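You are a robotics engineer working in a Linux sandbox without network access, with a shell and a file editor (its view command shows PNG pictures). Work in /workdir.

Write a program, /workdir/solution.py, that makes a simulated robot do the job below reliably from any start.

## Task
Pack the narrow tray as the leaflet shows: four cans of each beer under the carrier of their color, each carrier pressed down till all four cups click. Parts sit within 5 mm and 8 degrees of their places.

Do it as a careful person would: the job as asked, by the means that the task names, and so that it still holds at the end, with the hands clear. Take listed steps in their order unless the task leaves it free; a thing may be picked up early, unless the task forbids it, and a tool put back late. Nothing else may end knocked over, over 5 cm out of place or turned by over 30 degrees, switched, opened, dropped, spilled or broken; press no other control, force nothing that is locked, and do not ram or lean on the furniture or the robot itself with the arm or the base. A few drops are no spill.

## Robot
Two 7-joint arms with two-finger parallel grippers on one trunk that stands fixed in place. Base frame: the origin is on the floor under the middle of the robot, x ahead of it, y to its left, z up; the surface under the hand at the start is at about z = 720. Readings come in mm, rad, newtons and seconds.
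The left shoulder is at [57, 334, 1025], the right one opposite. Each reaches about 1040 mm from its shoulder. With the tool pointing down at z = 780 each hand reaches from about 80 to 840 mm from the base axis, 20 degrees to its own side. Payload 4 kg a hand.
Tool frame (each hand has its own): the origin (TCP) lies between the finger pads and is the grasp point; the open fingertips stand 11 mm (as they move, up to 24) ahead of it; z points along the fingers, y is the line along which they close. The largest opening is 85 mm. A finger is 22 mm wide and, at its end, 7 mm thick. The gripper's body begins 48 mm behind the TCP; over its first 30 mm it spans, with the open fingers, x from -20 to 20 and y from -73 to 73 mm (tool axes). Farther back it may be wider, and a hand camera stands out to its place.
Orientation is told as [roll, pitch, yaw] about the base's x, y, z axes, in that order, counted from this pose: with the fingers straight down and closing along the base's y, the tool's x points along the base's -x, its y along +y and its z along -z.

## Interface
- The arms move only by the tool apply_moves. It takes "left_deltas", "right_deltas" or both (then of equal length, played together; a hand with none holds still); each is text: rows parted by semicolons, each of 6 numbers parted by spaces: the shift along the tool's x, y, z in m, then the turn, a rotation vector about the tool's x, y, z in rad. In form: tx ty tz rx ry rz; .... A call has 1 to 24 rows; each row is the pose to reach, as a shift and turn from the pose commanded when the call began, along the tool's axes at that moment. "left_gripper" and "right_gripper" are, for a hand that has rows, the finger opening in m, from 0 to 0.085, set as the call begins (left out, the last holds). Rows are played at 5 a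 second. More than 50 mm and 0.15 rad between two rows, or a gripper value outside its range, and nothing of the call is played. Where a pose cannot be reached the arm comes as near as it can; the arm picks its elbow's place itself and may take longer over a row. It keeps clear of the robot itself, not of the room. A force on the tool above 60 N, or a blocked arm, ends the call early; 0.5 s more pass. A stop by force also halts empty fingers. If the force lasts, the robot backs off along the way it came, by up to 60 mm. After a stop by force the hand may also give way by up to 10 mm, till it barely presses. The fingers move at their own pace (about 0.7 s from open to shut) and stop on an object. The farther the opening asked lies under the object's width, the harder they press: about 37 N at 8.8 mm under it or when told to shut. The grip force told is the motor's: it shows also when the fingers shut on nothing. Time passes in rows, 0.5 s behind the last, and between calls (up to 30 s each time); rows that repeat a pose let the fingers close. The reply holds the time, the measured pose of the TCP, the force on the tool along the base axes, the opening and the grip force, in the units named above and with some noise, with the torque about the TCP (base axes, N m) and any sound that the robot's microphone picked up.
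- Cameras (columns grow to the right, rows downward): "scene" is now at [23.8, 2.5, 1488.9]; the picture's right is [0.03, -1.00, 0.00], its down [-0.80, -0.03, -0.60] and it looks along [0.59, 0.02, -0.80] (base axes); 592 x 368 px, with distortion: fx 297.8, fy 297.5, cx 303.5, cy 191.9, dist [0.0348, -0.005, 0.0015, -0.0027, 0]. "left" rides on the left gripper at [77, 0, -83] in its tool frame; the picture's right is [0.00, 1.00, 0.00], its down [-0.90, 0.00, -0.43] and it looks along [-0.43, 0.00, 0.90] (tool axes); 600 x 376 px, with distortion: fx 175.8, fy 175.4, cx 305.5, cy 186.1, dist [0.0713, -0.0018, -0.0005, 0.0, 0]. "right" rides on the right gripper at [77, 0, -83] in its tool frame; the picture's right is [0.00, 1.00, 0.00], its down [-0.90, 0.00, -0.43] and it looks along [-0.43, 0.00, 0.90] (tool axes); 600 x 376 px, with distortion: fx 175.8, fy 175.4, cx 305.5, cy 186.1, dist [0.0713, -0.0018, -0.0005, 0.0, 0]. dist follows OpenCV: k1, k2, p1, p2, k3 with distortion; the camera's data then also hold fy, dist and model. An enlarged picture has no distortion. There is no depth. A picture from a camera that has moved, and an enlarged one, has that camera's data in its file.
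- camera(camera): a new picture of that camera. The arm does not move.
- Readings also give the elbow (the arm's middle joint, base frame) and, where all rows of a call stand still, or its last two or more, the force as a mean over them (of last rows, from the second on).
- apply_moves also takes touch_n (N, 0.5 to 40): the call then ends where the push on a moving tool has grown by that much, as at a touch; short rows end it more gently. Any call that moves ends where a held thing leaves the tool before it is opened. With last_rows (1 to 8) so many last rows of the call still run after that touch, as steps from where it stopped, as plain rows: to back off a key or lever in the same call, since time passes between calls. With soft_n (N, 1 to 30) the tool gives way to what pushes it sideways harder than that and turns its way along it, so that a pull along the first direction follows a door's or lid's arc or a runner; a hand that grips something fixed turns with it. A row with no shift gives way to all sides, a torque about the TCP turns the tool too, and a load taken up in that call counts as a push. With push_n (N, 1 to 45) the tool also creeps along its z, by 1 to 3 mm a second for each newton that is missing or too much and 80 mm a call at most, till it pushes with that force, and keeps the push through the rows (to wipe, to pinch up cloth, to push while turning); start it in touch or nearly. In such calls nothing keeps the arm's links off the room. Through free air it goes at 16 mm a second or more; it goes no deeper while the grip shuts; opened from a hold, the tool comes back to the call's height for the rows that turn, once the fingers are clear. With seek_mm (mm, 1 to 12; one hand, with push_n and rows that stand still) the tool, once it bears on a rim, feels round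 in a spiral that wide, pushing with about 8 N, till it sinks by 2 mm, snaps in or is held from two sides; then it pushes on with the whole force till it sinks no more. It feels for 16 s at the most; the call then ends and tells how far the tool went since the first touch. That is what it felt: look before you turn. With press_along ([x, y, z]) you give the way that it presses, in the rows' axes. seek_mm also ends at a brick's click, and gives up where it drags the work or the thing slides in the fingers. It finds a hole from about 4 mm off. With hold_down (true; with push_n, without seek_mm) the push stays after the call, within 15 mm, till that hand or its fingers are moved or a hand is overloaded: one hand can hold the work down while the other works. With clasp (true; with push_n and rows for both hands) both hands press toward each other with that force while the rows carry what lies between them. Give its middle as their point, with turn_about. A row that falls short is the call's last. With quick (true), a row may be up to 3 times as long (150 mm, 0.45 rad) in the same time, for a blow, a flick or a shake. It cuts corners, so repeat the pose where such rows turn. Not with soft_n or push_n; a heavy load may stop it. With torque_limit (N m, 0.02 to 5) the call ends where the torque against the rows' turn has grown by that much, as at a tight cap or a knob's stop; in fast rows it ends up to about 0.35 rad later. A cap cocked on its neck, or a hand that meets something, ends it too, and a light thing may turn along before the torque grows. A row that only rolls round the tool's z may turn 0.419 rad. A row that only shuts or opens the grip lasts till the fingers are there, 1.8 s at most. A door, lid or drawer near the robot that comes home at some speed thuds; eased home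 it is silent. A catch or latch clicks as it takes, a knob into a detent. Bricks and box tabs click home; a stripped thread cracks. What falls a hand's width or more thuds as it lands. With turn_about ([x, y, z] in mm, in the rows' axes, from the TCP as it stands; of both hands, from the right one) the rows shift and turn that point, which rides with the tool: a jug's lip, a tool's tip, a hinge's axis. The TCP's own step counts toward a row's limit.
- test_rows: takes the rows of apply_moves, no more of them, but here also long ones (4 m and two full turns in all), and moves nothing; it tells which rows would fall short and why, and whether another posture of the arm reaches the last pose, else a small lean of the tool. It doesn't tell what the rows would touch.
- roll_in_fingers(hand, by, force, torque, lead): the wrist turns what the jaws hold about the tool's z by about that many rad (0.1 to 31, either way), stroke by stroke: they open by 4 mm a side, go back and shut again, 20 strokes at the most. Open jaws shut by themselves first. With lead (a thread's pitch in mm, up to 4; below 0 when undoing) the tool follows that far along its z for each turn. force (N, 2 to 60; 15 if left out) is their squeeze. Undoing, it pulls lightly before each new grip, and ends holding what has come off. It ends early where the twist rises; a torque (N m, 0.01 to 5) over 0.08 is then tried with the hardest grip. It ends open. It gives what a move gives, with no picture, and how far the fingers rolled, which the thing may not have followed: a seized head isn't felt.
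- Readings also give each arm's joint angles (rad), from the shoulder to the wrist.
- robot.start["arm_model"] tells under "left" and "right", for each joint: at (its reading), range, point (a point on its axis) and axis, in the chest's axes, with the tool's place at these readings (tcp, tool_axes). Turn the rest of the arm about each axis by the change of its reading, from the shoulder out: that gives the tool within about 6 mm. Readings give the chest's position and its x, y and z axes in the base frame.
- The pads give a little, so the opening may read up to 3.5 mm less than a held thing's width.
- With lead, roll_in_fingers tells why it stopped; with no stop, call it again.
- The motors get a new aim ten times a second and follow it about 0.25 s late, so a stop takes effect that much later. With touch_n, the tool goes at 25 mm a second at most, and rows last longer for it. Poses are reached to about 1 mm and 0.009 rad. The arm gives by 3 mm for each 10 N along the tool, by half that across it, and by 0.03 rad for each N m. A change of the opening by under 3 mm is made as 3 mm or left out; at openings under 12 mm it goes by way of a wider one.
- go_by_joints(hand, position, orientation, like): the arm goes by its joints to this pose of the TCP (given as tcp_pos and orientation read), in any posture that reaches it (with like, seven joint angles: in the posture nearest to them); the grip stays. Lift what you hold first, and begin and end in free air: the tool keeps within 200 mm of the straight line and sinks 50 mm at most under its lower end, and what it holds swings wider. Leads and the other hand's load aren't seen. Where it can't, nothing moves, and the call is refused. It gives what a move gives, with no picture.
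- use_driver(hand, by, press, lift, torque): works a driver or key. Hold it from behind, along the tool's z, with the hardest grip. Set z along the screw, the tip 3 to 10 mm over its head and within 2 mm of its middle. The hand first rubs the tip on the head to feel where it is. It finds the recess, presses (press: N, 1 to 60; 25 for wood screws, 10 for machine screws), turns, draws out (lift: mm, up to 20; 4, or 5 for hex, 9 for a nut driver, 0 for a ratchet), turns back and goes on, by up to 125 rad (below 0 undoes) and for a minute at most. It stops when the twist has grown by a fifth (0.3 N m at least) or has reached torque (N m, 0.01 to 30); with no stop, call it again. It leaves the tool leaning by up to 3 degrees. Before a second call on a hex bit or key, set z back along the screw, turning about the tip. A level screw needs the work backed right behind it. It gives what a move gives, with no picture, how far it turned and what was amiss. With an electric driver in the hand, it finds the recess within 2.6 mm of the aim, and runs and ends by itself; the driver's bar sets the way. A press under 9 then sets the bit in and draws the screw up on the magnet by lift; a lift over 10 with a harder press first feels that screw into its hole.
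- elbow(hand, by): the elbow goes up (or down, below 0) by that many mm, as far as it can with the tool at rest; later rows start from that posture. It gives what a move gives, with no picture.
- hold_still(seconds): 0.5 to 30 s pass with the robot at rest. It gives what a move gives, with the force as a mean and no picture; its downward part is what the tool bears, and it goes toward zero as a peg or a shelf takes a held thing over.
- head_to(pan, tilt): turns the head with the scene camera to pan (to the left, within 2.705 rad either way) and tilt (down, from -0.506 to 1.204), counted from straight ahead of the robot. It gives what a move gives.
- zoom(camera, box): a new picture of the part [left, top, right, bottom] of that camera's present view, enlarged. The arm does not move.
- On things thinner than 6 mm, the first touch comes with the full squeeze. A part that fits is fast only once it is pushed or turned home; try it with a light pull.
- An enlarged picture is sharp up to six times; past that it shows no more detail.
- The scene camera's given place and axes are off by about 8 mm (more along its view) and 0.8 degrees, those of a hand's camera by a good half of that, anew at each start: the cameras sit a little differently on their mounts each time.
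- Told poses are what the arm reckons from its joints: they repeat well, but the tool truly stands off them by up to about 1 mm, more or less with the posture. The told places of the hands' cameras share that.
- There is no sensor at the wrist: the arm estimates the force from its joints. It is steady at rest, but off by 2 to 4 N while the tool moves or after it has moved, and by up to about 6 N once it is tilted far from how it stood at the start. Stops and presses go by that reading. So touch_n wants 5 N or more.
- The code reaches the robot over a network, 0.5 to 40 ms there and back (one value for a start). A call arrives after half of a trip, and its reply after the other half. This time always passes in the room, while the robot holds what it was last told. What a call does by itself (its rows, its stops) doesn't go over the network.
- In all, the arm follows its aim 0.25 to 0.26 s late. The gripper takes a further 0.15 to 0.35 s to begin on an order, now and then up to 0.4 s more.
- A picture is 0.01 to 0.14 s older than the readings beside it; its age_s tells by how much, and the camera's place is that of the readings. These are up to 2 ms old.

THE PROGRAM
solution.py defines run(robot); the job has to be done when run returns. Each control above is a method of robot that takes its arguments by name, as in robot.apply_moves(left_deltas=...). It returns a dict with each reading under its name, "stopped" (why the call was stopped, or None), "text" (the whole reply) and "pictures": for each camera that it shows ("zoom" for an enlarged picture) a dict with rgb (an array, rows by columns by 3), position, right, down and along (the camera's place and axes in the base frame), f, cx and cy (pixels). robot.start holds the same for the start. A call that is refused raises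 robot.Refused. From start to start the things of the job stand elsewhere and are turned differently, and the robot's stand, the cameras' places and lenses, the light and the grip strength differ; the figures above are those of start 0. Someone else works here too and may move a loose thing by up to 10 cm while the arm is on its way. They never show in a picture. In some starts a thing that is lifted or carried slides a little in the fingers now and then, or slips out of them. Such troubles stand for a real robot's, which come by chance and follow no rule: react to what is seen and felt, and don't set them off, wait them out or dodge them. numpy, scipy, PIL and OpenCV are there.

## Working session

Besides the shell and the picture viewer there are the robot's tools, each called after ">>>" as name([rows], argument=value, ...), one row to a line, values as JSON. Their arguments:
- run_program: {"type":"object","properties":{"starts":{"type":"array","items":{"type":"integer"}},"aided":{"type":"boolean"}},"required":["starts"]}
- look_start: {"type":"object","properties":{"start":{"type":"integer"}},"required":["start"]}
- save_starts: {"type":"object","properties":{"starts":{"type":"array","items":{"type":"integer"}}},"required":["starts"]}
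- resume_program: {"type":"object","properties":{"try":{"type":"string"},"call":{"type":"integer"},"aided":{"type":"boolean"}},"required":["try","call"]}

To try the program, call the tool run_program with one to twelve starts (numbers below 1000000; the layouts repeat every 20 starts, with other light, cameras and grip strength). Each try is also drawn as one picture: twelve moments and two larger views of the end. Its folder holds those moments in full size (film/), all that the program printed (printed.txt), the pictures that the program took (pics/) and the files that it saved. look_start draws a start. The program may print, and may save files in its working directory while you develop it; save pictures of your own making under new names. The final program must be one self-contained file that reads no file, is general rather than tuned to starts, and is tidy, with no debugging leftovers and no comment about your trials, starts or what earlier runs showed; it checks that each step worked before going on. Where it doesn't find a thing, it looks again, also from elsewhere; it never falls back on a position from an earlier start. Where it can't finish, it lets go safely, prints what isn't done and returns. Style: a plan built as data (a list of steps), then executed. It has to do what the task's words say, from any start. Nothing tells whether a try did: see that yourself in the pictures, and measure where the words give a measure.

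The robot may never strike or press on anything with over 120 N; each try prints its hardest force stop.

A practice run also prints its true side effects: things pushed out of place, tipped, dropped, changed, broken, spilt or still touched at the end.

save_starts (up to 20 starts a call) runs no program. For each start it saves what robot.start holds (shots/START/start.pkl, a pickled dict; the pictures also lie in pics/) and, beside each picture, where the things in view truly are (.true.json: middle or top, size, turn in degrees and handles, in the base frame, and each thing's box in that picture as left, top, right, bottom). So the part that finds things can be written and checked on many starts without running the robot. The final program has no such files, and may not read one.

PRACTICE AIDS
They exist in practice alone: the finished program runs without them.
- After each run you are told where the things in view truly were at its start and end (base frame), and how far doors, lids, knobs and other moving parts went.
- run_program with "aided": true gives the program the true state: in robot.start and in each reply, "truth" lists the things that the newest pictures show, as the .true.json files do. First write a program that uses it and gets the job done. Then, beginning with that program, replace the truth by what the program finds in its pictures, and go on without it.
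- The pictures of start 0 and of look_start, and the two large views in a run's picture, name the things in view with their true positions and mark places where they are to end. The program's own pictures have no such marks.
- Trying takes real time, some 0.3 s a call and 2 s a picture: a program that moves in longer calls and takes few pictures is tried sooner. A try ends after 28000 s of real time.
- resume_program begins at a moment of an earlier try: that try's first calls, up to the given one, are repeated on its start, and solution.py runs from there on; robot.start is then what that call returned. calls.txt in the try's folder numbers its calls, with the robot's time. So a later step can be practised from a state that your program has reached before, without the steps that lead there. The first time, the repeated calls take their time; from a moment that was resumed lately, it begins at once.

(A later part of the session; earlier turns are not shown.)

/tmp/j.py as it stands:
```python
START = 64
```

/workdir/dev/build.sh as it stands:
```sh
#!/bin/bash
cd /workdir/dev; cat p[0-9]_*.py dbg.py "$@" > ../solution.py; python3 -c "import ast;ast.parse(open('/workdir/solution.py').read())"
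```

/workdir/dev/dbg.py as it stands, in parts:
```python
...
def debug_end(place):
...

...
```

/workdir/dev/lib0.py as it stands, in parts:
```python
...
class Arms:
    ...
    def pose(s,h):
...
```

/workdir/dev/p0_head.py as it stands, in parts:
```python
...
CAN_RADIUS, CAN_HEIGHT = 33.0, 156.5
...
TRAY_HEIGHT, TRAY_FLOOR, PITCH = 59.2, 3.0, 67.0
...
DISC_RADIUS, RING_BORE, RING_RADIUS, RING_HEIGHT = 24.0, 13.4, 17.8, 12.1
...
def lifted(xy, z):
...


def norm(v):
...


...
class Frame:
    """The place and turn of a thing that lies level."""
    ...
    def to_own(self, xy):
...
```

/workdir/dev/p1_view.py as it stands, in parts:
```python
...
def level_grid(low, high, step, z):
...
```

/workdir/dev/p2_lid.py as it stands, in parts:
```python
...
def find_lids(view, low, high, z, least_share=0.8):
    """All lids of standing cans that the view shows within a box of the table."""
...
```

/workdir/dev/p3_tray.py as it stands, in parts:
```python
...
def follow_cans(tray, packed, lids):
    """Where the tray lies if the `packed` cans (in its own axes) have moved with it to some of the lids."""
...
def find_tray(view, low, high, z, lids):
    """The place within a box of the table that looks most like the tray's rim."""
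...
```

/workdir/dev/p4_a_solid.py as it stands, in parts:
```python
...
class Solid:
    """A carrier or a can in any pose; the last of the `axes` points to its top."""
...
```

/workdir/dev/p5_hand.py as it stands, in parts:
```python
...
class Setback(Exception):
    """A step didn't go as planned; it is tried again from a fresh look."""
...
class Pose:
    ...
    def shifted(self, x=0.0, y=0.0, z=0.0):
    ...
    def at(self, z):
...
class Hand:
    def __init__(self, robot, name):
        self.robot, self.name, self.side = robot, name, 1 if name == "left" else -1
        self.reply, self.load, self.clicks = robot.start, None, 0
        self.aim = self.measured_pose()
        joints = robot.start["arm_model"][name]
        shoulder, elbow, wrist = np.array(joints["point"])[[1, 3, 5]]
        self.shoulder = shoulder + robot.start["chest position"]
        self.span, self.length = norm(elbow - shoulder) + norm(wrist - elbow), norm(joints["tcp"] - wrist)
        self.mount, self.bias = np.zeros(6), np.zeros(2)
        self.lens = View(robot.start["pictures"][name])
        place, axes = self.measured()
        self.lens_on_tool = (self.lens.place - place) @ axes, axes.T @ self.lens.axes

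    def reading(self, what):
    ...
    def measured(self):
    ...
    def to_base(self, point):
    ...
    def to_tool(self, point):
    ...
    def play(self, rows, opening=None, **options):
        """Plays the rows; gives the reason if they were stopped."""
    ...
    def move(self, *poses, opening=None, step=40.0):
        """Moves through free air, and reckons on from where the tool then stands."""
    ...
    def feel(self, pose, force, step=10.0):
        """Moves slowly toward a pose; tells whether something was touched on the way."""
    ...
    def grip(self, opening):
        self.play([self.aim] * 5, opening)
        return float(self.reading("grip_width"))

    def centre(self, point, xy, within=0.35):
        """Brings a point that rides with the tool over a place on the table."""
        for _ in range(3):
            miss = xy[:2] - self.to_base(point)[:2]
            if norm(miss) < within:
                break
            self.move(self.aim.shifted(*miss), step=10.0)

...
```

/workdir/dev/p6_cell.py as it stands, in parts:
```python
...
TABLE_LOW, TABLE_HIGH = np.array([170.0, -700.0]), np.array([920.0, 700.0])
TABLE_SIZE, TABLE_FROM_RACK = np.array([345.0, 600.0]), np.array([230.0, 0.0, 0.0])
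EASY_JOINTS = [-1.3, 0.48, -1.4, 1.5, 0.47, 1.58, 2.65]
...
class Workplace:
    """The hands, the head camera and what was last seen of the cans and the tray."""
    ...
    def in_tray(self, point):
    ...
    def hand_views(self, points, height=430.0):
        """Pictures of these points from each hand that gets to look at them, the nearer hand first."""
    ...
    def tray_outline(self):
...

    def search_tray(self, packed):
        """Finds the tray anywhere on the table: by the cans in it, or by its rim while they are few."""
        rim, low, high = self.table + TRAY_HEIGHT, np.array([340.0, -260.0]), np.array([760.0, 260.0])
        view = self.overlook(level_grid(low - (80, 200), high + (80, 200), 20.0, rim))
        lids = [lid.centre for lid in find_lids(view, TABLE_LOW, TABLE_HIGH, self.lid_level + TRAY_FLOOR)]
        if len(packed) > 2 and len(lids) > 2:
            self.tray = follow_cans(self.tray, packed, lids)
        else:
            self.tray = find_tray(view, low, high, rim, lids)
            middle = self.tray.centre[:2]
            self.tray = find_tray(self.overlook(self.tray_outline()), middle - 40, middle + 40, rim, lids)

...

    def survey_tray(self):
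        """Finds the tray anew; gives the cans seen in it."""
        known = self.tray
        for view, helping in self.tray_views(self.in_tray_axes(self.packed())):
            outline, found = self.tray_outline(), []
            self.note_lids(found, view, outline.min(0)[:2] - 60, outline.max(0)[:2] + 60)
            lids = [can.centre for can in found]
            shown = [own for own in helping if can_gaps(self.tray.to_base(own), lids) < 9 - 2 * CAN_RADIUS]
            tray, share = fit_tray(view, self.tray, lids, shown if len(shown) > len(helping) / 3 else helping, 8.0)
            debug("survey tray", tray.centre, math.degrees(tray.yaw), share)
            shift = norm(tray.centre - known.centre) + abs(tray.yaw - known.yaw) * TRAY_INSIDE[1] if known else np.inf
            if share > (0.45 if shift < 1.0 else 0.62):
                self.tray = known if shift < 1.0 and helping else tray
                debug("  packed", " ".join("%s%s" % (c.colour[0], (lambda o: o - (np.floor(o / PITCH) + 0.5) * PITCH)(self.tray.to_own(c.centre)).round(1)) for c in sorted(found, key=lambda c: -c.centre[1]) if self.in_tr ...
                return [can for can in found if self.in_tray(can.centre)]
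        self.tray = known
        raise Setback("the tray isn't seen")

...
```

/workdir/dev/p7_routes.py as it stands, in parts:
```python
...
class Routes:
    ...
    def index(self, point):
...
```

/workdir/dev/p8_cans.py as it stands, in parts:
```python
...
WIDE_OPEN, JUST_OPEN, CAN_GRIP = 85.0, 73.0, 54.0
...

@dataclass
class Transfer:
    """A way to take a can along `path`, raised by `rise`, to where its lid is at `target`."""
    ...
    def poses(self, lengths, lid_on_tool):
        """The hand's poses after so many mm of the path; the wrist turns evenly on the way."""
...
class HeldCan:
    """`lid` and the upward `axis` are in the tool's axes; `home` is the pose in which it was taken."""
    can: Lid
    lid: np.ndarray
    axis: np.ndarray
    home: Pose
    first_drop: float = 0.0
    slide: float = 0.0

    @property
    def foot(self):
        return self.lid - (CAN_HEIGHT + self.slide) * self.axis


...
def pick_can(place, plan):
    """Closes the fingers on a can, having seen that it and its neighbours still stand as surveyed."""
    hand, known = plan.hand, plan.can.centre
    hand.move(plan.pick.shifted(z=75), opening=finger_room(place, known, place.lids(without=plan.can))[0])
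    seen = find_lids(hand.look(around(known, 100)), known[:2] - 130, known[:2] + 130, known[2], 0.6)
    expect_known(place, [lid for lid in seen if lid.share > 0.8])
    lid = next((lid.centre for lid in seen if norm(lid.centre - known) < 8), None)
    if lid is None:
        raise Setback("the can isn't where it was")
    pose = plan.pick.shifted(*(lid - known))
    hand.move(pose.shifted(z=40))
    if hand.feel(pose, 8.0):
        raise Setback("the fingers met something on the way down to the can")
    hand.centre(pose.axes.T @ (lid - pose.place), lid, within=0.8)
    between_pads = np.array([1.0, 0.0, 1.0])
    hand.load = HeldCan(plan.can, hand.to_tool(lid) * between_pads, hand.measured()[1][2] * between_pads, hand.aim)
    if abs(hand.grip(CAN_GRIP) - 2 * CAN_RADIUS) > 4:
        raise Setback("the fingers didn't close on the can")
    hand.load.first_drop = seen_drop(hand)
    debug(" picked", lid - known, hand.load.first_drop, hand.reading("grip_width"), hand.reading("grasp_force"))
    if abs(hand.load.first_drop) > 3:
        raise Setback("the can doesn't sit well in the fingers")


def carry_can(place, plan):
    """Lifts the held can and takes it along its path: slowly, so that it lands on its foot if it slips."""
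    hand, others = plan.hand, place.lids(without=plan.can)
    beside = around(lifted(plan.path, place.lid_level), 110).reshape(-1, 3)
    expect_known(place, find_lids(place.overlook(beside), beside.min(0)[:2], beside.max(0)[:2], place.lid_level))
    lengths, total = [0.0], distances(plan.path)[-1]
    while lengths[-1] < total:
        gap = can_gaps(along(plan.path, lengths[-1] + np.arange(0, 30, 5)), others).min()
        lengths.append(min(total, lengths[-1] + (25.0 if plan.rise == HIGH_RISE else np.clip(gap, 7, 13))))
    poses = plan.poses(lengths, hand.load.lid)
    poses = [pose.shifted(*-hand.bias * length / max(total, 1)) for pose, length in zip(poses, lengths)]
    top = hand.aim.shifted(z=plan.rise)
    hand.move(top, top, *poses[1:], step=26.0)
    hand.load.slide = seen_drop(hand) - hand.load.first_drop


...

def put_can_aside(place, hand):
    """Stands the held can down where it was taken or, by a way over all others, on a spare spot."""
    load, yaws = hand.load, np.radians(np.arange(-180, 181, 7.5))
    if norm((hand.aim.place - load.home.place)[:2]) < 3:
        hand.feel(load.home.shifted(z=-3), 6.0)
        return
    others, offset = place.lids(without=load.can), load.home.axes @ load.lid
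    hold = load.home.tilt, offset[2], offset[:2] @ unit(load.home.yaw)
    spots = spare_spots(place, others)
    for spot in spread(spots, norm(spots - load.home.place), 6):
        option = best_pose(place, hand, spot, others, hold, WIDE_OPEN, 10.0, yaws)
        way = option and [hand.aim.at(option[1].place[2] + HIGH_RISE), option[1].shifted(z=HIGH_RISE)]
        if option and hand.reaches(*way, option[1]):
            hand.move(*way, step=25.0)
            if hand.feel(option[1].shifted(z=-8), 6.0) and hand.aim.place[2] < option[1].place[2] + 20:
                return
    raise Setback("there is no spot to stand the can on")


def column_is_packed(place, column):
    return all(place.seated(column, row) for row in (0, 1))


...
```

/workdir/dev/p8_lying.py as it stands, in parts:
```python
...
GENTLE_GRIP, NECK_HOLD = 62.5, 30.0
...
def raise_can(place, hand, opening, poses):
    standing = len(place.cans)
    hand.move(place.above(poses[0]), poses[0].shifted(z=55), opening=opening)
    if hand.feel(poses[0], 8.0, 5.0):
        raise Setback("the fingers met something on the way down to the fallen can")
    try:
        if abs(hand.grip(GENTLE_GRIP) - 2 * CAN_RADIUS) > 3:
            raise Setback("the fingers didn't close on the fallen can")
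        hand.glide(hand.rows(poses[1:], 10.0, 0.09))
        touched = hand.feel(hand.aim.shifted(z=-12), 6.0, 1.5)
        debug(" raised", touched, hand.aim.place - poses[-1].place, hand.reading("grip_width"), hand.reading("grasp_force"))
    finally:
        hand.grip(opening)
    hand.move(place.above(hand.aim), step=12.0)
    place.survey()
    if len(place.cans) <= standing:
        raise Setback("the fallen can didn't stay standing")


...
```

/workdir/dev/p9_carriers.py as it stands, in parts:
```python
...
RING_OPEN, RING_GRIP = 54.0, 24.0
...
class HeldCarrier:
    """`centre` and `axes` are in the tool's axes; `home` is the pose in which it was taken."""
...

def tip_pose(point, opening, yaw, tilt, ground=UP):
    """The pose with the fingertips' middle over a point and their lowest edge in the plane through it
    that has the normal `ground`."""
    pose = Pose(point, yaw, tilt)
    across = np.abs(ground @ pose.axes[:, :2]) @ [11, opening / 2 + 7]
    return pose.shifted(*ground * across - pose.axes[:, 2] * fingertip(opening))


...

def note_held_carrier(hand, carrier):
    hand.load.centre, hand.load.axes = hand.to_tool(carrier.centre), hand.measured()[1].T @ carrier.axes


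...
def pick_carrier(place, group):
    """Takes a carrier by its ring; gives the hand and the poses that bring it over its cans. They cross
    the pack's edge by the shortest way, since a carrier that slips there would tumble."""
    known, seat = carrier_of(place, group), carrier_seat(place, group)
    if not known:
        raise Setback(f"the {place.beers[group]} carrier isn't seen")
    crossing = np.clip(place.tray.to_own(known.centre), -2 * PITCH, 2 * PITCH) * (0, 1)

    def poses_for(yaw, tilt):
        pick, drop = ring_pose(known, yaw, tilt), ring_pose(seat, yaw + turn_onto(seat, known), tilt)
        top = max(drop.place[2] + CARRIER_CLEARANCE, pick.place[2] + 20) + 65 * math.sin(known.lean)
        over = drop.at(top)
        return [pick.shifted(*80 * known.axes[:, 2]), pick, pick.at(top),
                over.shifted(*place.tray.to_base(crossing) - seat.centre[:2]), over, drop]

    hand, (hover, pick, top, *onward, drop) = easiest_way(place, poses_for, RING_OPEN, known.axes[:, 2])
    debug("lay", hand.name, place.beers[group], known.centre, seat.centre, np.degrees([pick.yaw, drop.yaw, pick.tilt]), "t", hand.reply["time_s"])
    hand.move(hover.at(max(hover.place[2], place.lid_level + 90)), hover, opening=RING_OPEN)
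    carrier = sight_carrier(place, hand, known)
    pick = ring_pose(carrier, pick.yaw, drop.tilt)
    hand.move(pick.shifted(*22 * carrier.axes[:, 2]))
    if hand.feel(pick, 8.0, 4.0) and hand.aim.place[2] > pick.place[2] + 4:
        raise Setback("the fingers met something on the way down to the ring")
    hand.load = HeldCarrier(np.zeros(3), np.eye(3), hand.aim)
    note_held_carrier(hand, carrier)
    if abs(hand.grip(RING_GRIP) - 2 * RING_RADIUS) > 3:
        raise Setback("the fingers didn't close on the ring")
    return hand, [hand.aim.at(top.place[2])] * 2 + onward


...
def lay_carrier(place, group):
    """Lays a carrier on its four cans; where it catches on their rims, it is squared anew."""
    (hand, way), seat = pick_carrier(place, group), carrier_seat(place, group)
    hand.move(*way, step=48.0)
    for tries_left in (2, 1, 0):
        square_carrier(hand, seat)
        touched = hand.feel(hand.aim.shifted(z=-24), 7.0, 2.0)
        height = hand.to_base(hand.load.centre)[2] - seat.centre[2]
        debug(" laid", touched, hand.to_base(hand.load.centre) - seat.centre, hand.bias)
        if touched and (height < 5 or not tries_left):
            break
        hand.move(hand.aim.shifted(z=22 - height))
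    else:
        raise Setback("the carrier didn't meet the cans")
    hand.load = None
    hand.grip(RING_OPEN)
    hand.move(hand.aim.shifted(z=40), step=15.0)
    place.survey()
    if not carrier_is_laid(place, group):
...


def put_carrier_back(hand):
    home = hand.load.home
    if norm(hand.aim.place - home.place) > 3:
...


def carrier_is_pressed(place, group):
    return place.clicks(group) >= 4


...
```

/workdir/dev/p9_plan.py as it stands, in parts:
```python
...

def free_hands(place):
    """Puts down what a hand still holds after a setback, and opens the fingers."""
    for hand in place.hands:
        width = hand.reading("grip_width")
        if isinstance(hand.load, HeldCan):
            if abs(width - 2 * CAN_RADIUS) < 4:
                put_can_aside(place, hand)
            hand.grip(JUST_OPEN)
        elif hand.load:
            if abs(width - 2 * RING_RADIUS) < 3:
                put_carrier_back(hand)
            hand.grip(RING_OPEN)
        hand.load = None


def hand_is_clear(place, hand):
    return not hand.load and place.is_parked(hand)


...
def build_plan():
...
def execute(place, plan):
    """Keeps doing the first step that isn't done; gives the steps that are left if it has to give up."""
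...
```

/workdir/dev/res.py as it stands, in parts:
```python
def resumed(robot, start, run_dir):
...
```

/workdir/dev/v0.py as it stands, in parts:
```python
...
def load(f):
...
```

```bash
cd /workdir/runs; grep -h "^Setback" 01[5-9]_*/printed.txt 02[0-9]_*/printed.txt 03[01]_*/printed.txt 046*/printed.txt | sed 's/^[^:]*: //; s/row [0-9]*/row N/' | cut -c1-110 | sort | uniq -c | sort -rn; grep -l "isn't where it was\|doesn't lie as it did" */printed.txt; cat ../dev/sab.py ../dev/e12.py ../dev/e11.py
```

```text
     63 the tray isn't seen
      6 the orange carrier isn't seen
      6 a can isn't seen standing
      5 the right hand was stopped: stopped in row N (right hand): the held thing left the tool; the commanded pose is
      5 the carrier isn't where it was
      4 let go on purpose
      3 the left hand was stopped: stopped in row N (left hand): the held thing left the tool; the commanded pose is n
      1 the orange carrier doesn't lie square on its cans
009_start0/printed.txt
028_start4/printed.txt

DROPS = {}
_pick = pick_carrier
def pick_carrier(place, group):
    hand, way = _pick(place, group)
    if DROPS.get(group):
        share = DROPS[group].pop(0)
        rows = hand.rows(way, 40.0, 0.13) + [way[-1]] * 2
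        k = min(max(1, int(share * len(rows))), len(rows) - 1)
        hand.play(rows[:k])
        print("SABOTAGE group", group, "row", k, "of", len(rows), hand.reading("tcp_pos"))
        hand.play(rows[k:k + 3], 50.0)
        hand.play([hand.aim] * 3)
        print("  at", hand.reading("tcp_pos"))
        hand.load = None
        raise Setback("let go on purpose")
    return hand, way

def run(robot):
    place = resumed(robot, 4, "021_start4")
    place.calibrated = True
    DROPS.update({0: [0.3, 0.8], 1: [0.45], 2: [0.55]})
    print([s.what for s in execute(place, build_plan())])
    debug_end(place)

def run(robot):
    place = resumed(robot, 4, "021_start4")
    place.calibrated = True
    print([s.what for s in execute(place, build_plan())])
    debug_end(place)
```

```bash
cd /workdir/dev; python3 - <<'E'
def rep(a,b):
    global s
    assert s.count(a)==1,(s.count(a),a)
    s=s.replace(a,b)
s=open('p6_cell.py').read()
a=s.index("    def search_tray(self, packed):"); b=s.index("    def survey_tray(self):")
s=s[:a]+'''    def search_tray(self, view, low, high, packed=()):
        """Finds the tray within a box of the table: by the packed cans, or by its rim while they are few."""
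        lids = [lid.centre for lid in find_lids(view, low - 280, high + 280, self.lid_level + TRAY_FLOOR)]
        if len(packed) > 2 and len(lids) > 2:
            self.tray = follow_cans(self.tray, packed, lids)
        else:
            self.tray = find_tray(view, low, high, self.table + TRAY_HEIGHT, lids)

    def tray_views(self, packed):
        """Pictures of the tray, each with the packed cans that help to fit it: first of where it lay,
        then of where a search finds it, at last from the hands."""
        area = level_grid(TRAY_LOW - (80, 200), TRAY_HIGH + (80, 200), 20.0, self.table + TRAY_HEIGHT)
        if self.tray:
            yield self.overlook(self.tray_outline()), packed
        for helping in (packed, []):
            self.search_tray(self.overlook(area), TRAY_LOW, TRAY_HIGH, helping)
            view = self.overlook(self.tray_outline())
            self.search_tray(view, self.tray.centre[:2] - 40, self.tray.centre[:2] + 40, helping)
            yield view, helping
        for view in self.hand_views(area):
            self.search_tray(view, TRAY_LOW, TRAY_HIGH)
            yield view, []

'''+s[b:]
rep("TABLE_SIZE, TABLE_FROM_RACK","TRAY_LOW, TRAY_HIGH = np.array([340.0, -260.0]), np.array([760.0, 260.0])\nTABLE_SIZE, TABLE_FROM_RACK")
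open('p6_cell.py','w').write(s)
E
cat > sab2.py <<'E'

BLIND = {"on": False}
_overlook = Workplace.overlook
def overlook(self, points):
    view = _overlook(self, points)
    if BLIND["on"]:
        view.rgb = cv2.GaussianBlur(view.rgb, (0, 0), 25)
    return view
Workplace.overlook = overlook

COUNT = {}
def nth(name):
    COUNT[name] = COUNT.get(name, 0) + 1
    return COUNT[name]

_pick_can, _carry, _set, _square, _survey = pick_can, carry_can, set_can_down, square_carrier, Workplace.survey
def pick_can(place, plan):
    if nth("pick") == 2:
        print("SAB believed can off"); shift = np.array([30.0, 25, 0])
        plan.can.centre = plan.can.centre + shift; plan.pick = plan.pick.shifted(*shift)
    _pick_can(place, plan)
def carry_can(place, plan):
    if nth("carry") == 2:
        near = min((c for c in place.cans if c is not plan.can and not place.in_tray(c.centre)), key=lambda c: norm(c.centre - plan.can.centre))
        print("SAB unknown can", near.centre); place.cans = [c for c in place.cans if c is not near]
    _carry(place, plan)
def set_can_down(place, plan):
    n = nth("set")
    if n in (3, 8):
        shift = np.array([6.0, 20, 0]) if n == 3 else np.array([-40.0, 60, 0])
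        print("SAB tray off", shift); place.tray = Frame(place.tray.centre + shift, place.tray.yaw + 0.03)
        for c in place.cans:
            if norm(c.centre[:2] - plan.target[:2]) < 400 and c is not plan.can and abs(c.centre[2] - place.lid_level - TRAY_FLOOR) < 1:
                c.centre = lifted(place.tray.to_base(Frame(place.tray.centre - shift, place.tray.yaw - 0.03).to_own(c.centre)), c.centre[2])
    _set(place, plan)
def square_carrier(hand, seat):
    if nth("square") == 2:
        print("SAB carrier not seen"); raise Setback("pretend")
    _square(hand, seat)
def survey(self):
    n = nth("survey")
    BLIND["on"] = n in (1, 6)
    if BLIND["on"]: print("SAB blind head")
    try:
        _survey(self)
    finally:
        BLIND["on"] = False
Workplace.survey = survey

def run(robot):
    place = resumed(robot, START, f"031_start{START}")
    place.calibrated = True
    place.tray, place.cans = None, []
    print([s.what for s in execute(place, build_plan())])
    debug_end(place)
E
echo "START = 62" > /tmp/j.py; ls ../shots/; ./build.sh res.py /tmp/j.py sab2.py; sed -n 52,60p ../runs/031_start62/calls.txt
```

```text
0
1
2
3
4
5
6
60
61
62
63
64
65
66
67
7
52 35.3 s test_rows
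53 37.0 s apply_moves
54 37.0 s zoom
55 37.1 s test_rows
56 41.6 s apply_moves
57 49.9 s zoom
58 52.0 s zoom
59 53.1 s zoom
60 53.4 s zoom
```

>>> resume_program(try="031_start62", call=56)

```text
start 62: the program ran to its end; ended at 234 s after 187 calls; force stops 0; side effects: case amber is still touched; picture: runs/047_start62/film.png
truly, at the start (base frame, mm): 
truly, at the end (base frame, mm): 
 they did
survey tray [620.19 -21.51 779.62] -1.75 0.977
  packed o[0.9 0.7]
survey cans 12 o[576. 239.] b[454. 249.] w[473. 385.] b[599. 381.] w[756. 239.] o[ 466. -332.] b[ 423. -432.] o[ 580. -477.] b[ 735. -330.] w[ 680. -426.] w[ 568. -332.]
plan left orange [575.81 238.7 ] [591.73 146.89] cost 0.9 yaws -2 -9 tilt 0 rise 73 [ 0.  0. 18.] t 177.1
lid_drop 1.0 -0.237
 picked [ 0.34 -0.21  0.  ] -0.237 65.9 31.1
SAB unknown can [453.61 249.06 876.92]
lid_drop 1.0 -0.074
 over slot [0.15 0.26] 0.795 slide 0.163
 set True [ 0.85 -0.77  0.84] [0.49 0.37] [ 1.7 -1.4 -3.2]
survey tray [620.13 -21.36 779.62] -1.742 0.729
  packed o[ 1.3 -1.1] o[0.8 0.7]
survey cans 12 b[454. 249.] b[599. 381.] w[473. 385.] w[756. 240.] o[ 466. -331.] b[ 423. -432.] o[ 580. -477.] b[ 735. -330.] w[ 680. -425.] w[ 568. -332.]
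plan right orange [ 465.96 -331.5 ] [656.65  77.88] cost 9.0 yaws -24 51 tilt 14 rise 73 [ 1.59 -0.72 18.  ] t 126.2
lid_drop 0.912 0.727
 picked [-0.14  0.09  0.  ] 0.727 65.9 30.4
lid_drop 0.941 0.345
SAB tray off [ 6. 20.  0.]
 over slot [ 4.88 -5.07] 0.117 slide -0.382
Setback while trying to stand two cans of their beer in column 2 of the tray: the tray doesn't lie as it did
Setback while trying to put down what the hands hold: there is no spot to stand the can on
Setback while trying to put down what the hands hold: there is no spot to stand the can on
Setback while trying to put down what the hands hold: there is no spot to stand the can on
Setback while trying to put down what the hands hold: there is no spot to stand the can on
Setback while trying to put down what the hands hold: there is no spot to stand the can on
Setback while trying to put down what the hands hold: there is no spot to stand the can on
['put down what the hands hold', 'learn how the cameras sit', 'look the table over', 'read the leaflet', 'have all twelve cans standing', 'stand two cans of their beer in column 1 of the tray', 'stand two cans of their beer in column 2 of the tray', 'stand two cans of their beer in column 3 of the tray', 'stand two cans of their beer in column 4 of the tray', 'stand two cans of their beer in column 5 of the tray', 'stand two cans of their beer in column 6 of the tray', 'lay its carrier on the left four cans', 'press the left carrier till its four cups click', 'lay its carrier on the middle four cans', 'press the middle carrier till its four cups click', 'lay its carrier on the right four cans', 'press the right carrier till its four cups click']
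```

```bash
cd /workdir/dev; head -22 ../runs/047_start62/printed.txt | cut -c1-200; python3 - <<'E'
def rep(a,b):
    global s
    assert s.count(a)==1,(s.count(a),a)
    s=s.replace(a,b)
s=open('p5_hand.py').read()
rep("self.reply, self.load, self.clicks = robot.start, None, 0","self.reply, self.load, self.trail, self.clicks = robot.start, None, [], 0")
rep('''    def centre(self, point, xy, within=0.35):''','''    def take(self, load, opening, width):
        """Closes the fingers on a thing of known width; the trail that it is carried along begins here."""
        self.load, self.trail = load, [self.aim]
        self.grip(opening)
        if not self.holds(width):
            raise Setback(f"the {self.name} fingers didn't close on what they were to take")

    def holds(self, width):
        return abs(self.reading("grip_width") - width) < 3.5

    def carry(self, poses, step):
        """Lifts the load straight up to the height of the poses and takes it along them."""
        self.trail += [self.aim.at(poses[0].place[2])] * 2 + poses
        self.move(*self.trail[1:], step=step)

    def put_back(self):
        """Takes the load back along its trail and lets it down where it was taken."""
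        home, *way = self.trail
        if way and norm((self.aim.place - home.place)[:2]) > 3:
            last = np.argmin([norm((pose.place - self.aim.place)[:2]) for pose in way])
            self.move(self.aim.at(way[last].place[2]), *way[last::-1], step=26.0)
        self.feel(home.shifted(z=-3), 6.0)

    def centre(self, point, xy, within=0.35):''')
rep('''        self.play([self.aim] * 5, opening)
        return float(self.reading("grip_width"))
''','''        self.play([self.aim] * 5, opening)
''')
open('p5_hand.py','w').write(s)

s=open('p8_cans.py').read()
rep('''    """`lid` and the upward `axis` are in the tool's axes; `home` is the pose in which it was taken."""
    can: Lid
    lid: np.ndarray
    axis: np.ndarray
    home: Pose
''','''    """`lid` and the upward `axis` are in the tool's axes; `slide` is how far it has slid in the fingers."""
    lid: np.ndarray
    axis: np.ndarray
''')
rep('''    hand.load = HeldCan(plan.can, hand.to_tool(lid) * between_pads, hand.measured()[1][2] * between_pads, hand.aim)
    if abs(hand.grip(CAN_GRIP) - 2 * CAN_RADIUS) > 4:
        raise Setback("the fingers didn't close on the can")
''','''    hand.take(HeldCan(hand.to_tool(lid) * between_pads, hand.measured()[1][2] * between_pads), CAN_GRIP, 2 * CAN_RADIUS)
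''')
rep('''    top = hand.aim.shifted(z=plan.rise)
    hand.move(top, top, *poses[1:], step=26.0)
''','''    hand.carry(poses[1:], 26.0)
''')
a=s.index("def put_can_aside"); b=s.index("def column_is_packed")
s=s[:a]+s[b:]
open('p8_cans.py','w').write(s)

s=open('p8_lying.py').read()
rep('''        if abs(hand.grip(GENTLE_GRIP) - 2 * CAN_RADIUS) > 3:
''','''        hand.grip(GENTLE_GRIP)
        if not hand.holds(2 * CAN_RADIUS):
''')
open('p8_lying.py','w').write(s)

s=open('p9_carriers.py').read()
a=s.index("@dataclass\nclass HeldCarrier"); b=s.index("def tip_pose")
s=s[:a]+s[b:]
rep('''def note_held_carrier(hand, carrier):
    hand.load.centre, hand.load.axes = hand.to_tool(carrier.centre), hand.measured()[1].T @ carrier.axes
''','''def in_tool_axes(hand, carrier):
    return Solid(hand.to_tool(carrier.centre), hand.measured()[1].T @ carrier.axes)
''')
rep("    note_held_carrier(hand, carrier)\n    return carrier","    hand.load = in_tool_axes(hand, carrier)\n    return carrier")
rep('''    hand.load = HeldCarrier(np.zeros(3), np.eye(3), hand.aim)
    note_held_carrier(hand, carrier)
    if abs(hand.grip(RING_GRIP) - 2 * RING_RADIUS) > 3:
        raise Setback("the fingers didn't close on the ring")
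    return hand, [hand.aim.at(top.place[2])] * 2 + onward
''','''    hand.take(in_tool_axes(hand, carrier), RING_GRIP, 2 * RING_RADIUS)
    return hand, onward
''')
rep("hand, (hover, pick, top, *onward, drop) =","hand, (hover, pick, _, *onward, drop) =")
rep("    hand.move(*way, step=48.0)\n    for tries_left","    hand.carry(way, 48.0)\n    for tries_left")
a=s.index("def put_carrier_back"); b=s.index("def carrier_is_pressed")
s=s[:a]+s[b:]
open('p9_carriers.py','w').write(s)

s=open('p9_plan.py').read()
a=s.index("def free_hands"); b=s.index("def hand_is_clear")
s=s[:a]+'''def free_hands(place):
    """Puts back what a hand still holds after a setback, and opens the fingers."""
    for hand in place.hands:
        if hand.load:
            width, opening = (2 * CAN_RADIUS, JUST_OPEN) if isinstance(hand.load, HeldCan) else (2 * RING_RADIUS, RING_OPEN)
            if hand.holds(width):
                hand.put_back()
            hand.load = None
            hand.grip(opening)


'''+s[b:]
open('p9_plan.py','w').write(s)
E
grep -n "\.grip(\|\.home\|load\.can" p[0-9]_*.py; ./build.sh res.py /tmp/j.py sab2.py
```

```text
SAB blind head
survey tray [ 339.15 -281.33  779.62] 11.925 0.0
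survey tray [ 340.07 -279.27  779.62] 12.957 0.0
survey tray [619.8  -21.14 779.62] -1.677 1.0
  packed 
survey cans 11 o[576. 238.] b[600. 381.] b[454. 249.] w[474. 385.] w[757. 239.] w[ 568. -331.] o[ 579. -477.] w[ 680. -425.] b[ 735. -330.] o[ 466. -331.] b[ 423. -432.]
survey carriers w[453.9 128.2 744.8] yaw 0.2 lean 0.8 0.81 o[454.7 -44.5 746.9] yaw -0.3 lean 0.6 0.96 b[ 453.9 -207.2  748.4] yaw -0.9 lean 3.0 0.80
warmths [ 1.17 -0.5   0.21]
LEAFLET [ 828.83 -120.17  723.42] -0.637 0.925 ['orange', 'blue', 'white']
 fallen guess [  20.11    6.54 1481.47] [782.   396.   753.42] [0.94 0.34 0.  ] 0.628
  fallen fit (array([698.83, 368.94, 800.46]), array([-0.9 , -0.06,  0.44]), np.float64(0.33121019108280253))
  fallen fit (array([787.65, 384.11, 811.77]), array([-0.43, -0.07,  0.9 ]), np.float64(0.31601731601731603))
 fallen guess [  20.11    6.54 1481.47] [830.   416.   753.42] [0.87 0.5  0.  ] 0.613
  fallen fit (array([739.76, 366.82, 802.66]), array([0.49, 0.28, 0.83]), np.float64(0.36419753086419754))
  fallen fit None
 fallen guess [ 617.67  314.53 1155.24] [798.   400.   753.42] [0.77 0.64 0.  ] 0.253
  fallen fit (array([721.47, 368.75, 807.07]), array([0.44, 0.14, 0.89]), np.float64(0.32323232323232326))
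  fallen fit (array([776.69, 400.77, 799.09]), array([ 0.34,  0.34, -0.88]), np.float64(0.2301255230125523))
Setback while trying to have all twelve cans standing: a can is missing
survey tray [620.09 -21.55 779.62] -1.752 0.941
  packed 
survey cans 12 o[576. 239.] b[454. 249.] o[753. 380.] w[473. 385.] b[599. 380.] w[756. 239.] o[ 466. -332.] b[ 423. -432.] o[ 579. -477.] b[ 735. -330.] w[ 680. -426.] w[ 568. -332.]
p5_hand.py:198:        self.grip(opening)
p8_cans.py:281:    hand.grip(finger_room(place, plan.target, others)[0])
p8_lying.py:66:        hand.grip(GENTLE_GRIP)
p8_lying.py:73:        hand.grip(opening)
p9_carriers.py:149:    hand.grip(RING_OPEN)
p9_plan.py:27:            hand.grip(opening)
p9_plan.py:39:        hand.grip(JUST_OPEN)
```

>>> resume_program(try="031_start62", call=56)

```text
start 62: the program ran to its end; ended at 1090 s after 719 calls; force stops 0; side effects: none; picture: runs/048_start62/film.png
truly, at the start (base frame, mm): 
truly, at the end (base frame, mm): narrow can tray middle [622.0, -21.0, 750.0], turned -92.0 degrees; orange can carrier middle [627.0, 112.0, 883.0], turned -91.0 degrees; blue can carrier middle [624.0, -21.0, 883.0], turned -91.0 degrees; white can carrier middle [618.0, -154.0, 883.0], turned -92.0 degrees; amber ale can middle [594.0, 146.0, 802.0], turned -7.0 degrees; amber ale can middle [661.0, 145.0, 802.0], turned -147.0 degrees; amber ale can middle [659.0, 78.0, 802.0], turned 61.0 degrees; amber ale can middle [593.0, 79.0, 802.0], turned 61.0 degrees; pale ale can middle [591.0, 13.0, 802.0], turned 86.0 degrees; pale ale can middle [658.0, 12.0, 802.0], turned 25.0 degrees; pale ale can middle [590.0, -53.0, 802.0], turned -151.0 degrees; pale ale can middle [656.0, -55.0, 802.0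], turned -60.0 degrees; wheat beer can middle [586.0, -119.0, 802.0], turned -120.0 degrees; wheat beer can middle [653.0, -122.0, 802.0], turned 93.0 degrees; wheat beer can middle [650.0, -188.0, 802.0], turned -155.0 degrees; wheat beer can middle [584.0, -186.0, 802.0], turned 62.0 degrees
 884.52] [ 0.   -2.16  0.58] t 946.3
 sighted [-2.93  0.73  3.37] -0.267 0.096 0.835
 held [ 0.17 -0.15 -0.09] -0.009 [-0.59 -0.29] 0.732
 laid True [-0.19 -0.17 -0.11] [ 0.51 -0.19]
survey carriers w[456.5 125.7 748.9] yaw -0.0 lean 0.4 0.87 b[621.1 -21.8 883.6] yaw -1.7 lean 0.2 0.84 o[626.5 111.  882.2] yaw -0.9 lean 0.1 0.85
survey full [620.81 -21.87 779.62] -1.9 8 o[-0.  -1.8] o[-0.2 -0.7] o[ 1.  -1.7] o[ 0.8 -0.6] b[ 1.1 -0.1] b[0.2 1.4] b[-0.5 -0.4] b[1.2 0.3] w[-0.7  1.1] w[0.2 0. ] w[-0.3  1. ] w[0.8 0.2]
press right blue [22.5  8. ] t 976.5
  REPLY t=989.6 heard: snap
  cup 28.0 [ 0.13 -0.02  0.74] [1.23 0.98 0.24] 1
  REPLY t=997.7 heard: snap
  cup 28.0 [0.61 0.16 1.04] [ 0.31  0.16 -0.36] 2
  REPLY t=1005.2 heard: snap, snap
  cup 28.0 [-0.07  0.43  0.94] [ 0.33  0.13 -0.36] 4
  cup 28.0 [-0.25 -0.14 -0.46] [ 0.05  0.26 -0.46] 4
survey carriers w[456.5 125.6 749.1] yaw -0.0 lean 0.4 0.87 b[622.5 -20.9 883.3] yaw -1.3 lean 0.4 0.85 o[626.9 111.4 882.4] yaw -1.0 lean 0.1 0.84
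survey full [621.61 -21.36 779.62] -1.913 12 o[-0.3 -1.8] o[-0.5 -0.8] o[ 0.6 -1.8] o[ 0.4 -0.7] b[1.  0.2] b[0.6 0.9] b[1.7 0.1] b[1.3 0.9] w[-1.   0.9] w[-0.2 -0.1] w[-0.6  0.9] w[0.4 0. ]
lay right white [456.46 125.6  749.13] [ 616.8  -154.85  884.52] [30.   27.95 15.29] t 1019.0
 sighted [-1.29 -0.13  1.26] 0.065 0.058 0.875
 held [-1.96 -1.33 -0.48] 8.399 [-0.72  0.38] 0.798
 held [0.22 0.09 0.01] 0.003 [-0.23  0.48] 0.769
 laid True [-0.07  0.3  -0.52] [ 0.51 -0.19]
survey carriers w[ 616.1 -154.6  884.3] yaw -2.4 lean 0.1 0.88 b[623.  -20.9 883. ] yaw -1.3 lean 0.3 0.85 o[627.3 111.7 882. ] yaw -1.0 lean 0.2 0.84
survey full [621.67 -21.26 779.62] -1.895 8 o[-0.2 -1.7] o[-0.4 -0.7] o[ 0.6 -1.6] o[ 0.4 -0.6] b[0.9 0.1] b[0.6 0.8] b[1.7 0.1] b[1.3 0.8] w[-1.   0.9] w[-0.2 -0.1] w[-0.6  0.9] w[0.4 0. ]
press right white [0. 0.] t 1048.6
  REPLY t=1060.8 heard: snap
  cup 28.0 [0.52 0.38 0.74] [0.92 1.38 0.14] 1
  REPLY t=1068.8 heard: snap
  cup 28.0 [0.47 0.57 0.74] [ 0.47  0.87 -0.16] 2
  REPLY t=1076.3 heard: snap, snap
  cup 28.0 [ 0.29 -0.48  0.84] [ 0.49 -1.08 -0.46] 4
  cup 28.0 [ 0.33  0.34 -0.26] [ 1.33  0.54 -0.46] 4
survey carriers b[623.7 -20.6 882.7] yaw -1.3 lean 0.2 0.83 w[ 618.9 -153.7  882.6] yaw -2.0 lean 0.1 0.86 o[627.7 111.9 881.9] yaw -1.0 lean 0.1 0.83
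survey full [622.39 -20.66 779.62] -1.699 12 o[-0.1 -2. ] o[-0.3 -1.2] o[ 0.6 -1.9] o[ 0.4 -1.1] b[ 0.8 -0.1] b[0.5 0.4] b[ 1.3 -0.1] b[1.  0.4] w[0.  1.2] w[0.1 0.8] w[-0.4  1.3] w[-0.3  0.9]
[]
```

```bash
cd /workdir/runs/048_start62; grep -A7 "^SAB" printed.txt | cut -c1-190 | sed -n 12,110p
```

```text
Setback while trying to stand two cans of their beer in column 1 of the tray: the cans don't stand as they did
survey tray [620.21 -21.43 779.62] -1.753 0.962
  packed o[1.5 0.6]
survey cans 12 o[576. 239.] b[454. 249.] w[473. 385.] b[599. 380.] w[756. 239.] o[ 466. -332.] b[ 423. -432.] o[ 580. -477.] b[ 735. -330.] w[ 680. -426.] w[ 568. -332.]
plan left orange [575.79 238.67] [591.73 146.89] cost 0.9 yaws -2 -9 tilt 0 rise 73 [ 0.  0. 18.] t 166.8
lid_drop 1.0 0.042
--
SAB unknown can [453.61 249.04 876.92]
lid_drop 1.0 0.386
 over slot [0.18 0.24] 0.782 slide 0.343
 set True [-0.54 -0.98  0.76] [0.75 0.3 ] [ 0.7 -1.2 -1.4]
survey tray [620.2  -21.52 779.62] -1.744 0.71
  packed o[-0.1 -1.1] o[1.5 0.5]
survey cans 12 b[454. 249.] b[599. 381.] w[473. 385.] w[757. 240.] o[ 466. -332.] b[ 423. -432.] o[ 579. -477.] b[ 735. -330.] w[ 680. -425.] w[ 568. -332.]
plan right orange [ 465.97 -331.5 ] [656.65  77.87] cost 9.0 yaws -24 51 tilt 14 rise 73 [ 1.59 -0.72 18.  ] t 124.7
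--
SAB tray off [ 6. 20.  0.]
 over slot [ 5.22 -5.25] 0.144 slide -0.4
Setback while trying to stand two cans of their beer in column 2 of the tray: the tray doesn't lie as it did
SAB blind head
survey tray [617.84  -9.89 779.62] -2.212 0.0
survey tray [ 339.82 -279.35  779.62] 11.799 0.0
survey tray [ 338.73 -276.59  779.62] 11.98 0.0
survey tray [619.95 -20.93 779.62] -1.903 0.7
  packed o[-0.9 -0.9] o[0.7 1. ]
survey cans 12 b[600. 381.] b[454. 249.] w[474. 385.] w[757. 239.] w[ 568. -331.] w[ 679. -425.] o[ 465. -330.] b[ 735. -330.] o[ 579. -477.] b[ 423. -432.]
plan right orange [ 464.99 -330.33] [656.77  78.4 ] cost 9.0 yaws -24 51 tilt 14 rise 73 [ 1.59 -0.72 18.  ] t 268.1
--
SAB tray off [-40.  60.   0.]
 over slot [ 3.25 -2.39] 0.112 slide 0.437
Setback while trying to stand two cans of their beer in column 3 of the tray: the tray doesn't lie as it did
survey tray [585.36  37.06 779.62] -2.291 0.1
survey tray [620.24 -21.12 779.62] -1.776 0.944
  packed o[-0.3 -1.6] o[1.2 0.1] o[ 0.3 -0.3] o[0.4 0.2] b[0.4 0.9]
survey cans 12 b[454. 250.] w[473. 385.] w[757. 239.] b[ 423. -432.] b[ 735. -330.] w[ 680. -426.] w[ 568. -332.]
plan left blue [453.77 249.55] [587.79  13.41] cost 4.2 yaws -2 43 tilt 0 rise 73 [ 0.  0. 18.] t 491.0
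--
SAB carrier not seen
Setback while trying to lay its carrier on the middle four cans: pretend
survey carriers w[456.3 125.6 749.2] yaw -0.0 lean 0.4 0.87 b[ 457.6 -204.6  747.5] yaw 0.6 lean 0.6 0.83 o[625.8 110.9 882.8] yaw -0.9 lean 0.1 0.87
survey full [620.78 -21.87 779.62] -1.895 12 o[-0.1 -1.8] o[-0.3 -0.7] o[ 1.  -1.8] o[ 0.8 -0.7] b[ 1.1 -0.1] b[0.2 1.4] b[-0.5 -0.4] b[1.2 0.3] w[-0.7  1.1] w[0.2 0. ] w[-0.3  1.1] w[0.8 0.
lay right blue [ 457.62 -204.62  747.54] [621.3  -21.59 884.52] [ 0.   -2.16  0.58] t 946.3
 sighted [-2.93  0.73  3.37] -0.267 0.096 0.835
 held [ 0.17 -0.15 -0.09] -0.009 [-0.59 -0.29] 0.732
 laid True [-0.19 -0.17 -0.11] [ 0.51 -0.19]
```

```bash
cd /workdir/runs; grep -H "^Setback.*left the tool" */printed.txt | cut -c1-130; echo; grep -n -B4 -A4 "SABOTAGE" 028_start4/printed.txt | cut -c1-200 | head -70
```

```text
029_start43/printed.txt:Setback while trying to stand two blue cans in column 3 of the tray: the left hand was stopped: stopped in
029_start43/printed.txt:Setback while trying to stand two white cans in column 6 of the tray: the right hand was stopped: stopped 
029_start47/printed.txt:Setback while trying to stand two white cans in column 6 of the tray: the right hand was stopped: stopped 
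031_start60/printed.txt:Setback while trying to stand two white cans in column 6 of the tray: the right hand was stopped: stopped 
031_start64/printed.txt:Setback while trying to stand two orange cans in column 1 of the tray: the left hand was stopped: stopped 
031_start66/printed.txt:Setback while trying to stand two orange cans in column 2 of the tray: the right hand was stopped: stopped
031_start67/printed.txt:Setback while trying to stand two blue cans in column 4 of the tray: the right hand was stopped: stopped i
041_start64/printed.txt:Setback while trying to have all twelve cans standing: the left hand was stopped: stopped in row 19 (left 
046_start83/printed.txt:Setback while trying to stand two cans of their beer in column 3 of the tray: the left hand was stopped: s
048_start62/printed.txt:Setback while trying to stand two cans of their beer in column 3 of the tray: the left hand was stopped: s

2-survey tray [579.76 -88.94 779.35] 0.167 0.851
3-  packed o[1. 1.] o[-0.   0.1] o[0.5 0.9] o[ 0.3 -1. ] b[2.2 0.5] b[ 0.2 -0.2] b[0.2 1.2] b[0.7 1. ] w[1.9 2.4] w[1.9 1.6] w[-0.1  2.8] w[ 1.4 -0.9]
4-lay left orange [407.32 -90.28 746.58] [579.75  45.34 884.25] [0.   0.34 0.49] t 547.3
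5- sighted [-3.12  0.58  4.48] -0.285 0.184 0.836
6:SABOTAGE group 0 row 4 of 14 [404.8 -89.9 910.3]
7-  REPLY t=561.6 heard: thud
8-  at [433.6 -66.9 943.4]
9-Setback while trying to lay the orange carrier on its cans: let go on purpose
10-survey carriers w[404.1  74.7 751.7] yaw 0.2 lean 0.2 0.93 b[ 406.9 -255.6  748.3] yaw 0.4 lean 0.6 0.85 o[407.6 -93.8 746.6] yaw 1.1 lean 0.7 0.77
11-survey tray [579.71 -88.9  779.35] 0.175 0.847
12-  packed o[1. 1.] o[-0.   0.1] o[0.5 0.9] o[ 0.3 -1. ] b[2.2 0.5] b[ 0.2 -0.2] b[0.2 1.2] b[0.7 1. ] w[1.9 2.4] w[1.9 1.6] w[-0.1  2.8] w[ 1.4 -0.9]
13-lay left orange [407.62 -93.83 746.61] [579.74  45.34 884.25] [ 0.   -0.37  0.4 ] t 566.1
14- sighted [-3.19  0.24  4.4 ] -0.275 0.143 0.851
15:SABOTAGE group 0 row 11 of 14 [550.7  22.4 942.9]
16-  at [579.9  45.  943.2]
17-Setback while trying to lay the orange carrier on its cans: let go on purpose
18-survey carriers w[404.   74.7 751.9] yaw 0.2 lean 0.2 0.93 b[ 406.7 -255.5  748.6] yaw 0.4 lean 0.6 0.84 o[578.7  50.  895.1] yaw 1.1 lean 0.3 0.81
19-survey tray [579.76 -88.91 779.35] 0.139 0.811
--
37-survey tray [580.17 -89.25 779.35] 0.09 0.824
38-  packed b[2.5 0.1] b[ 0.6 -0.5] b[0.6 0.9] b[1.1 0.6] w[2.2 2.1] w[2.2 1.2] w[0.2 2.5] w[ 1.6 -1.2]
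39-lay right blue [ 406.64 -255.51  748.61] [580.9  -88.61 884.25] [ 0.   -0.41  0.43] t 547.3
40- sighted [-1.34  0.2   1.54] -0.311 0.358 0.82
41:SABOTAGE group 1 row 6 of 15 [ 405.6 -255.3  943.2]
42-  REPLY t=663.0 heard: thud
43-  at [ 481.1 -183.9  942.9]
44-Setback while trying to lay the blue carrier on its cans: let go on purpose
45-survey carriers w[403.8  74.7 752. ] yaw 0.2 lean 0.2 0.92 b[ 433.7 -220.1  748. ] yaw 0.3 lean 0.6 0.87 o[580.7  43.8 882.9] yaw 0.8 lean 0.0 0.86
--
64-survey tray [580.79 -88.79 779.35] 0.028 0.798
65-  packed w[2.4 1.8] w[2.5 1.5] w[0.5 3.1] w[ 2.  -0.8]
66-lay right white [403.74  74.64 752.33] [ 582.11 -221.58  884.25] [ 0.    0.17 -0.06] t 732.6
67- sighted [ 1.22  0.13 -1.73] -0.248 0.337 0.854
68:SABOTAGE group 2 row 9 of 17 [464.  -23.5 942.6]
69-  at [ 523.4 -122.2  942.2]
70-Setback while trying to lay the white carrier on its cans: let go on purpose
71-survey carriers w[375.5 -89.6 772.9] yaw 9.0 lean 2.1 0.76 b[580.1 -87.6 884.3] yaw 0.5 lean 0.2 0.83 o[581.1  44.6 882.9] yaw 0.6 lean 0.1 0.81
72-survey tray [580.55 -89.01 779.35] -0.087 0.759
```

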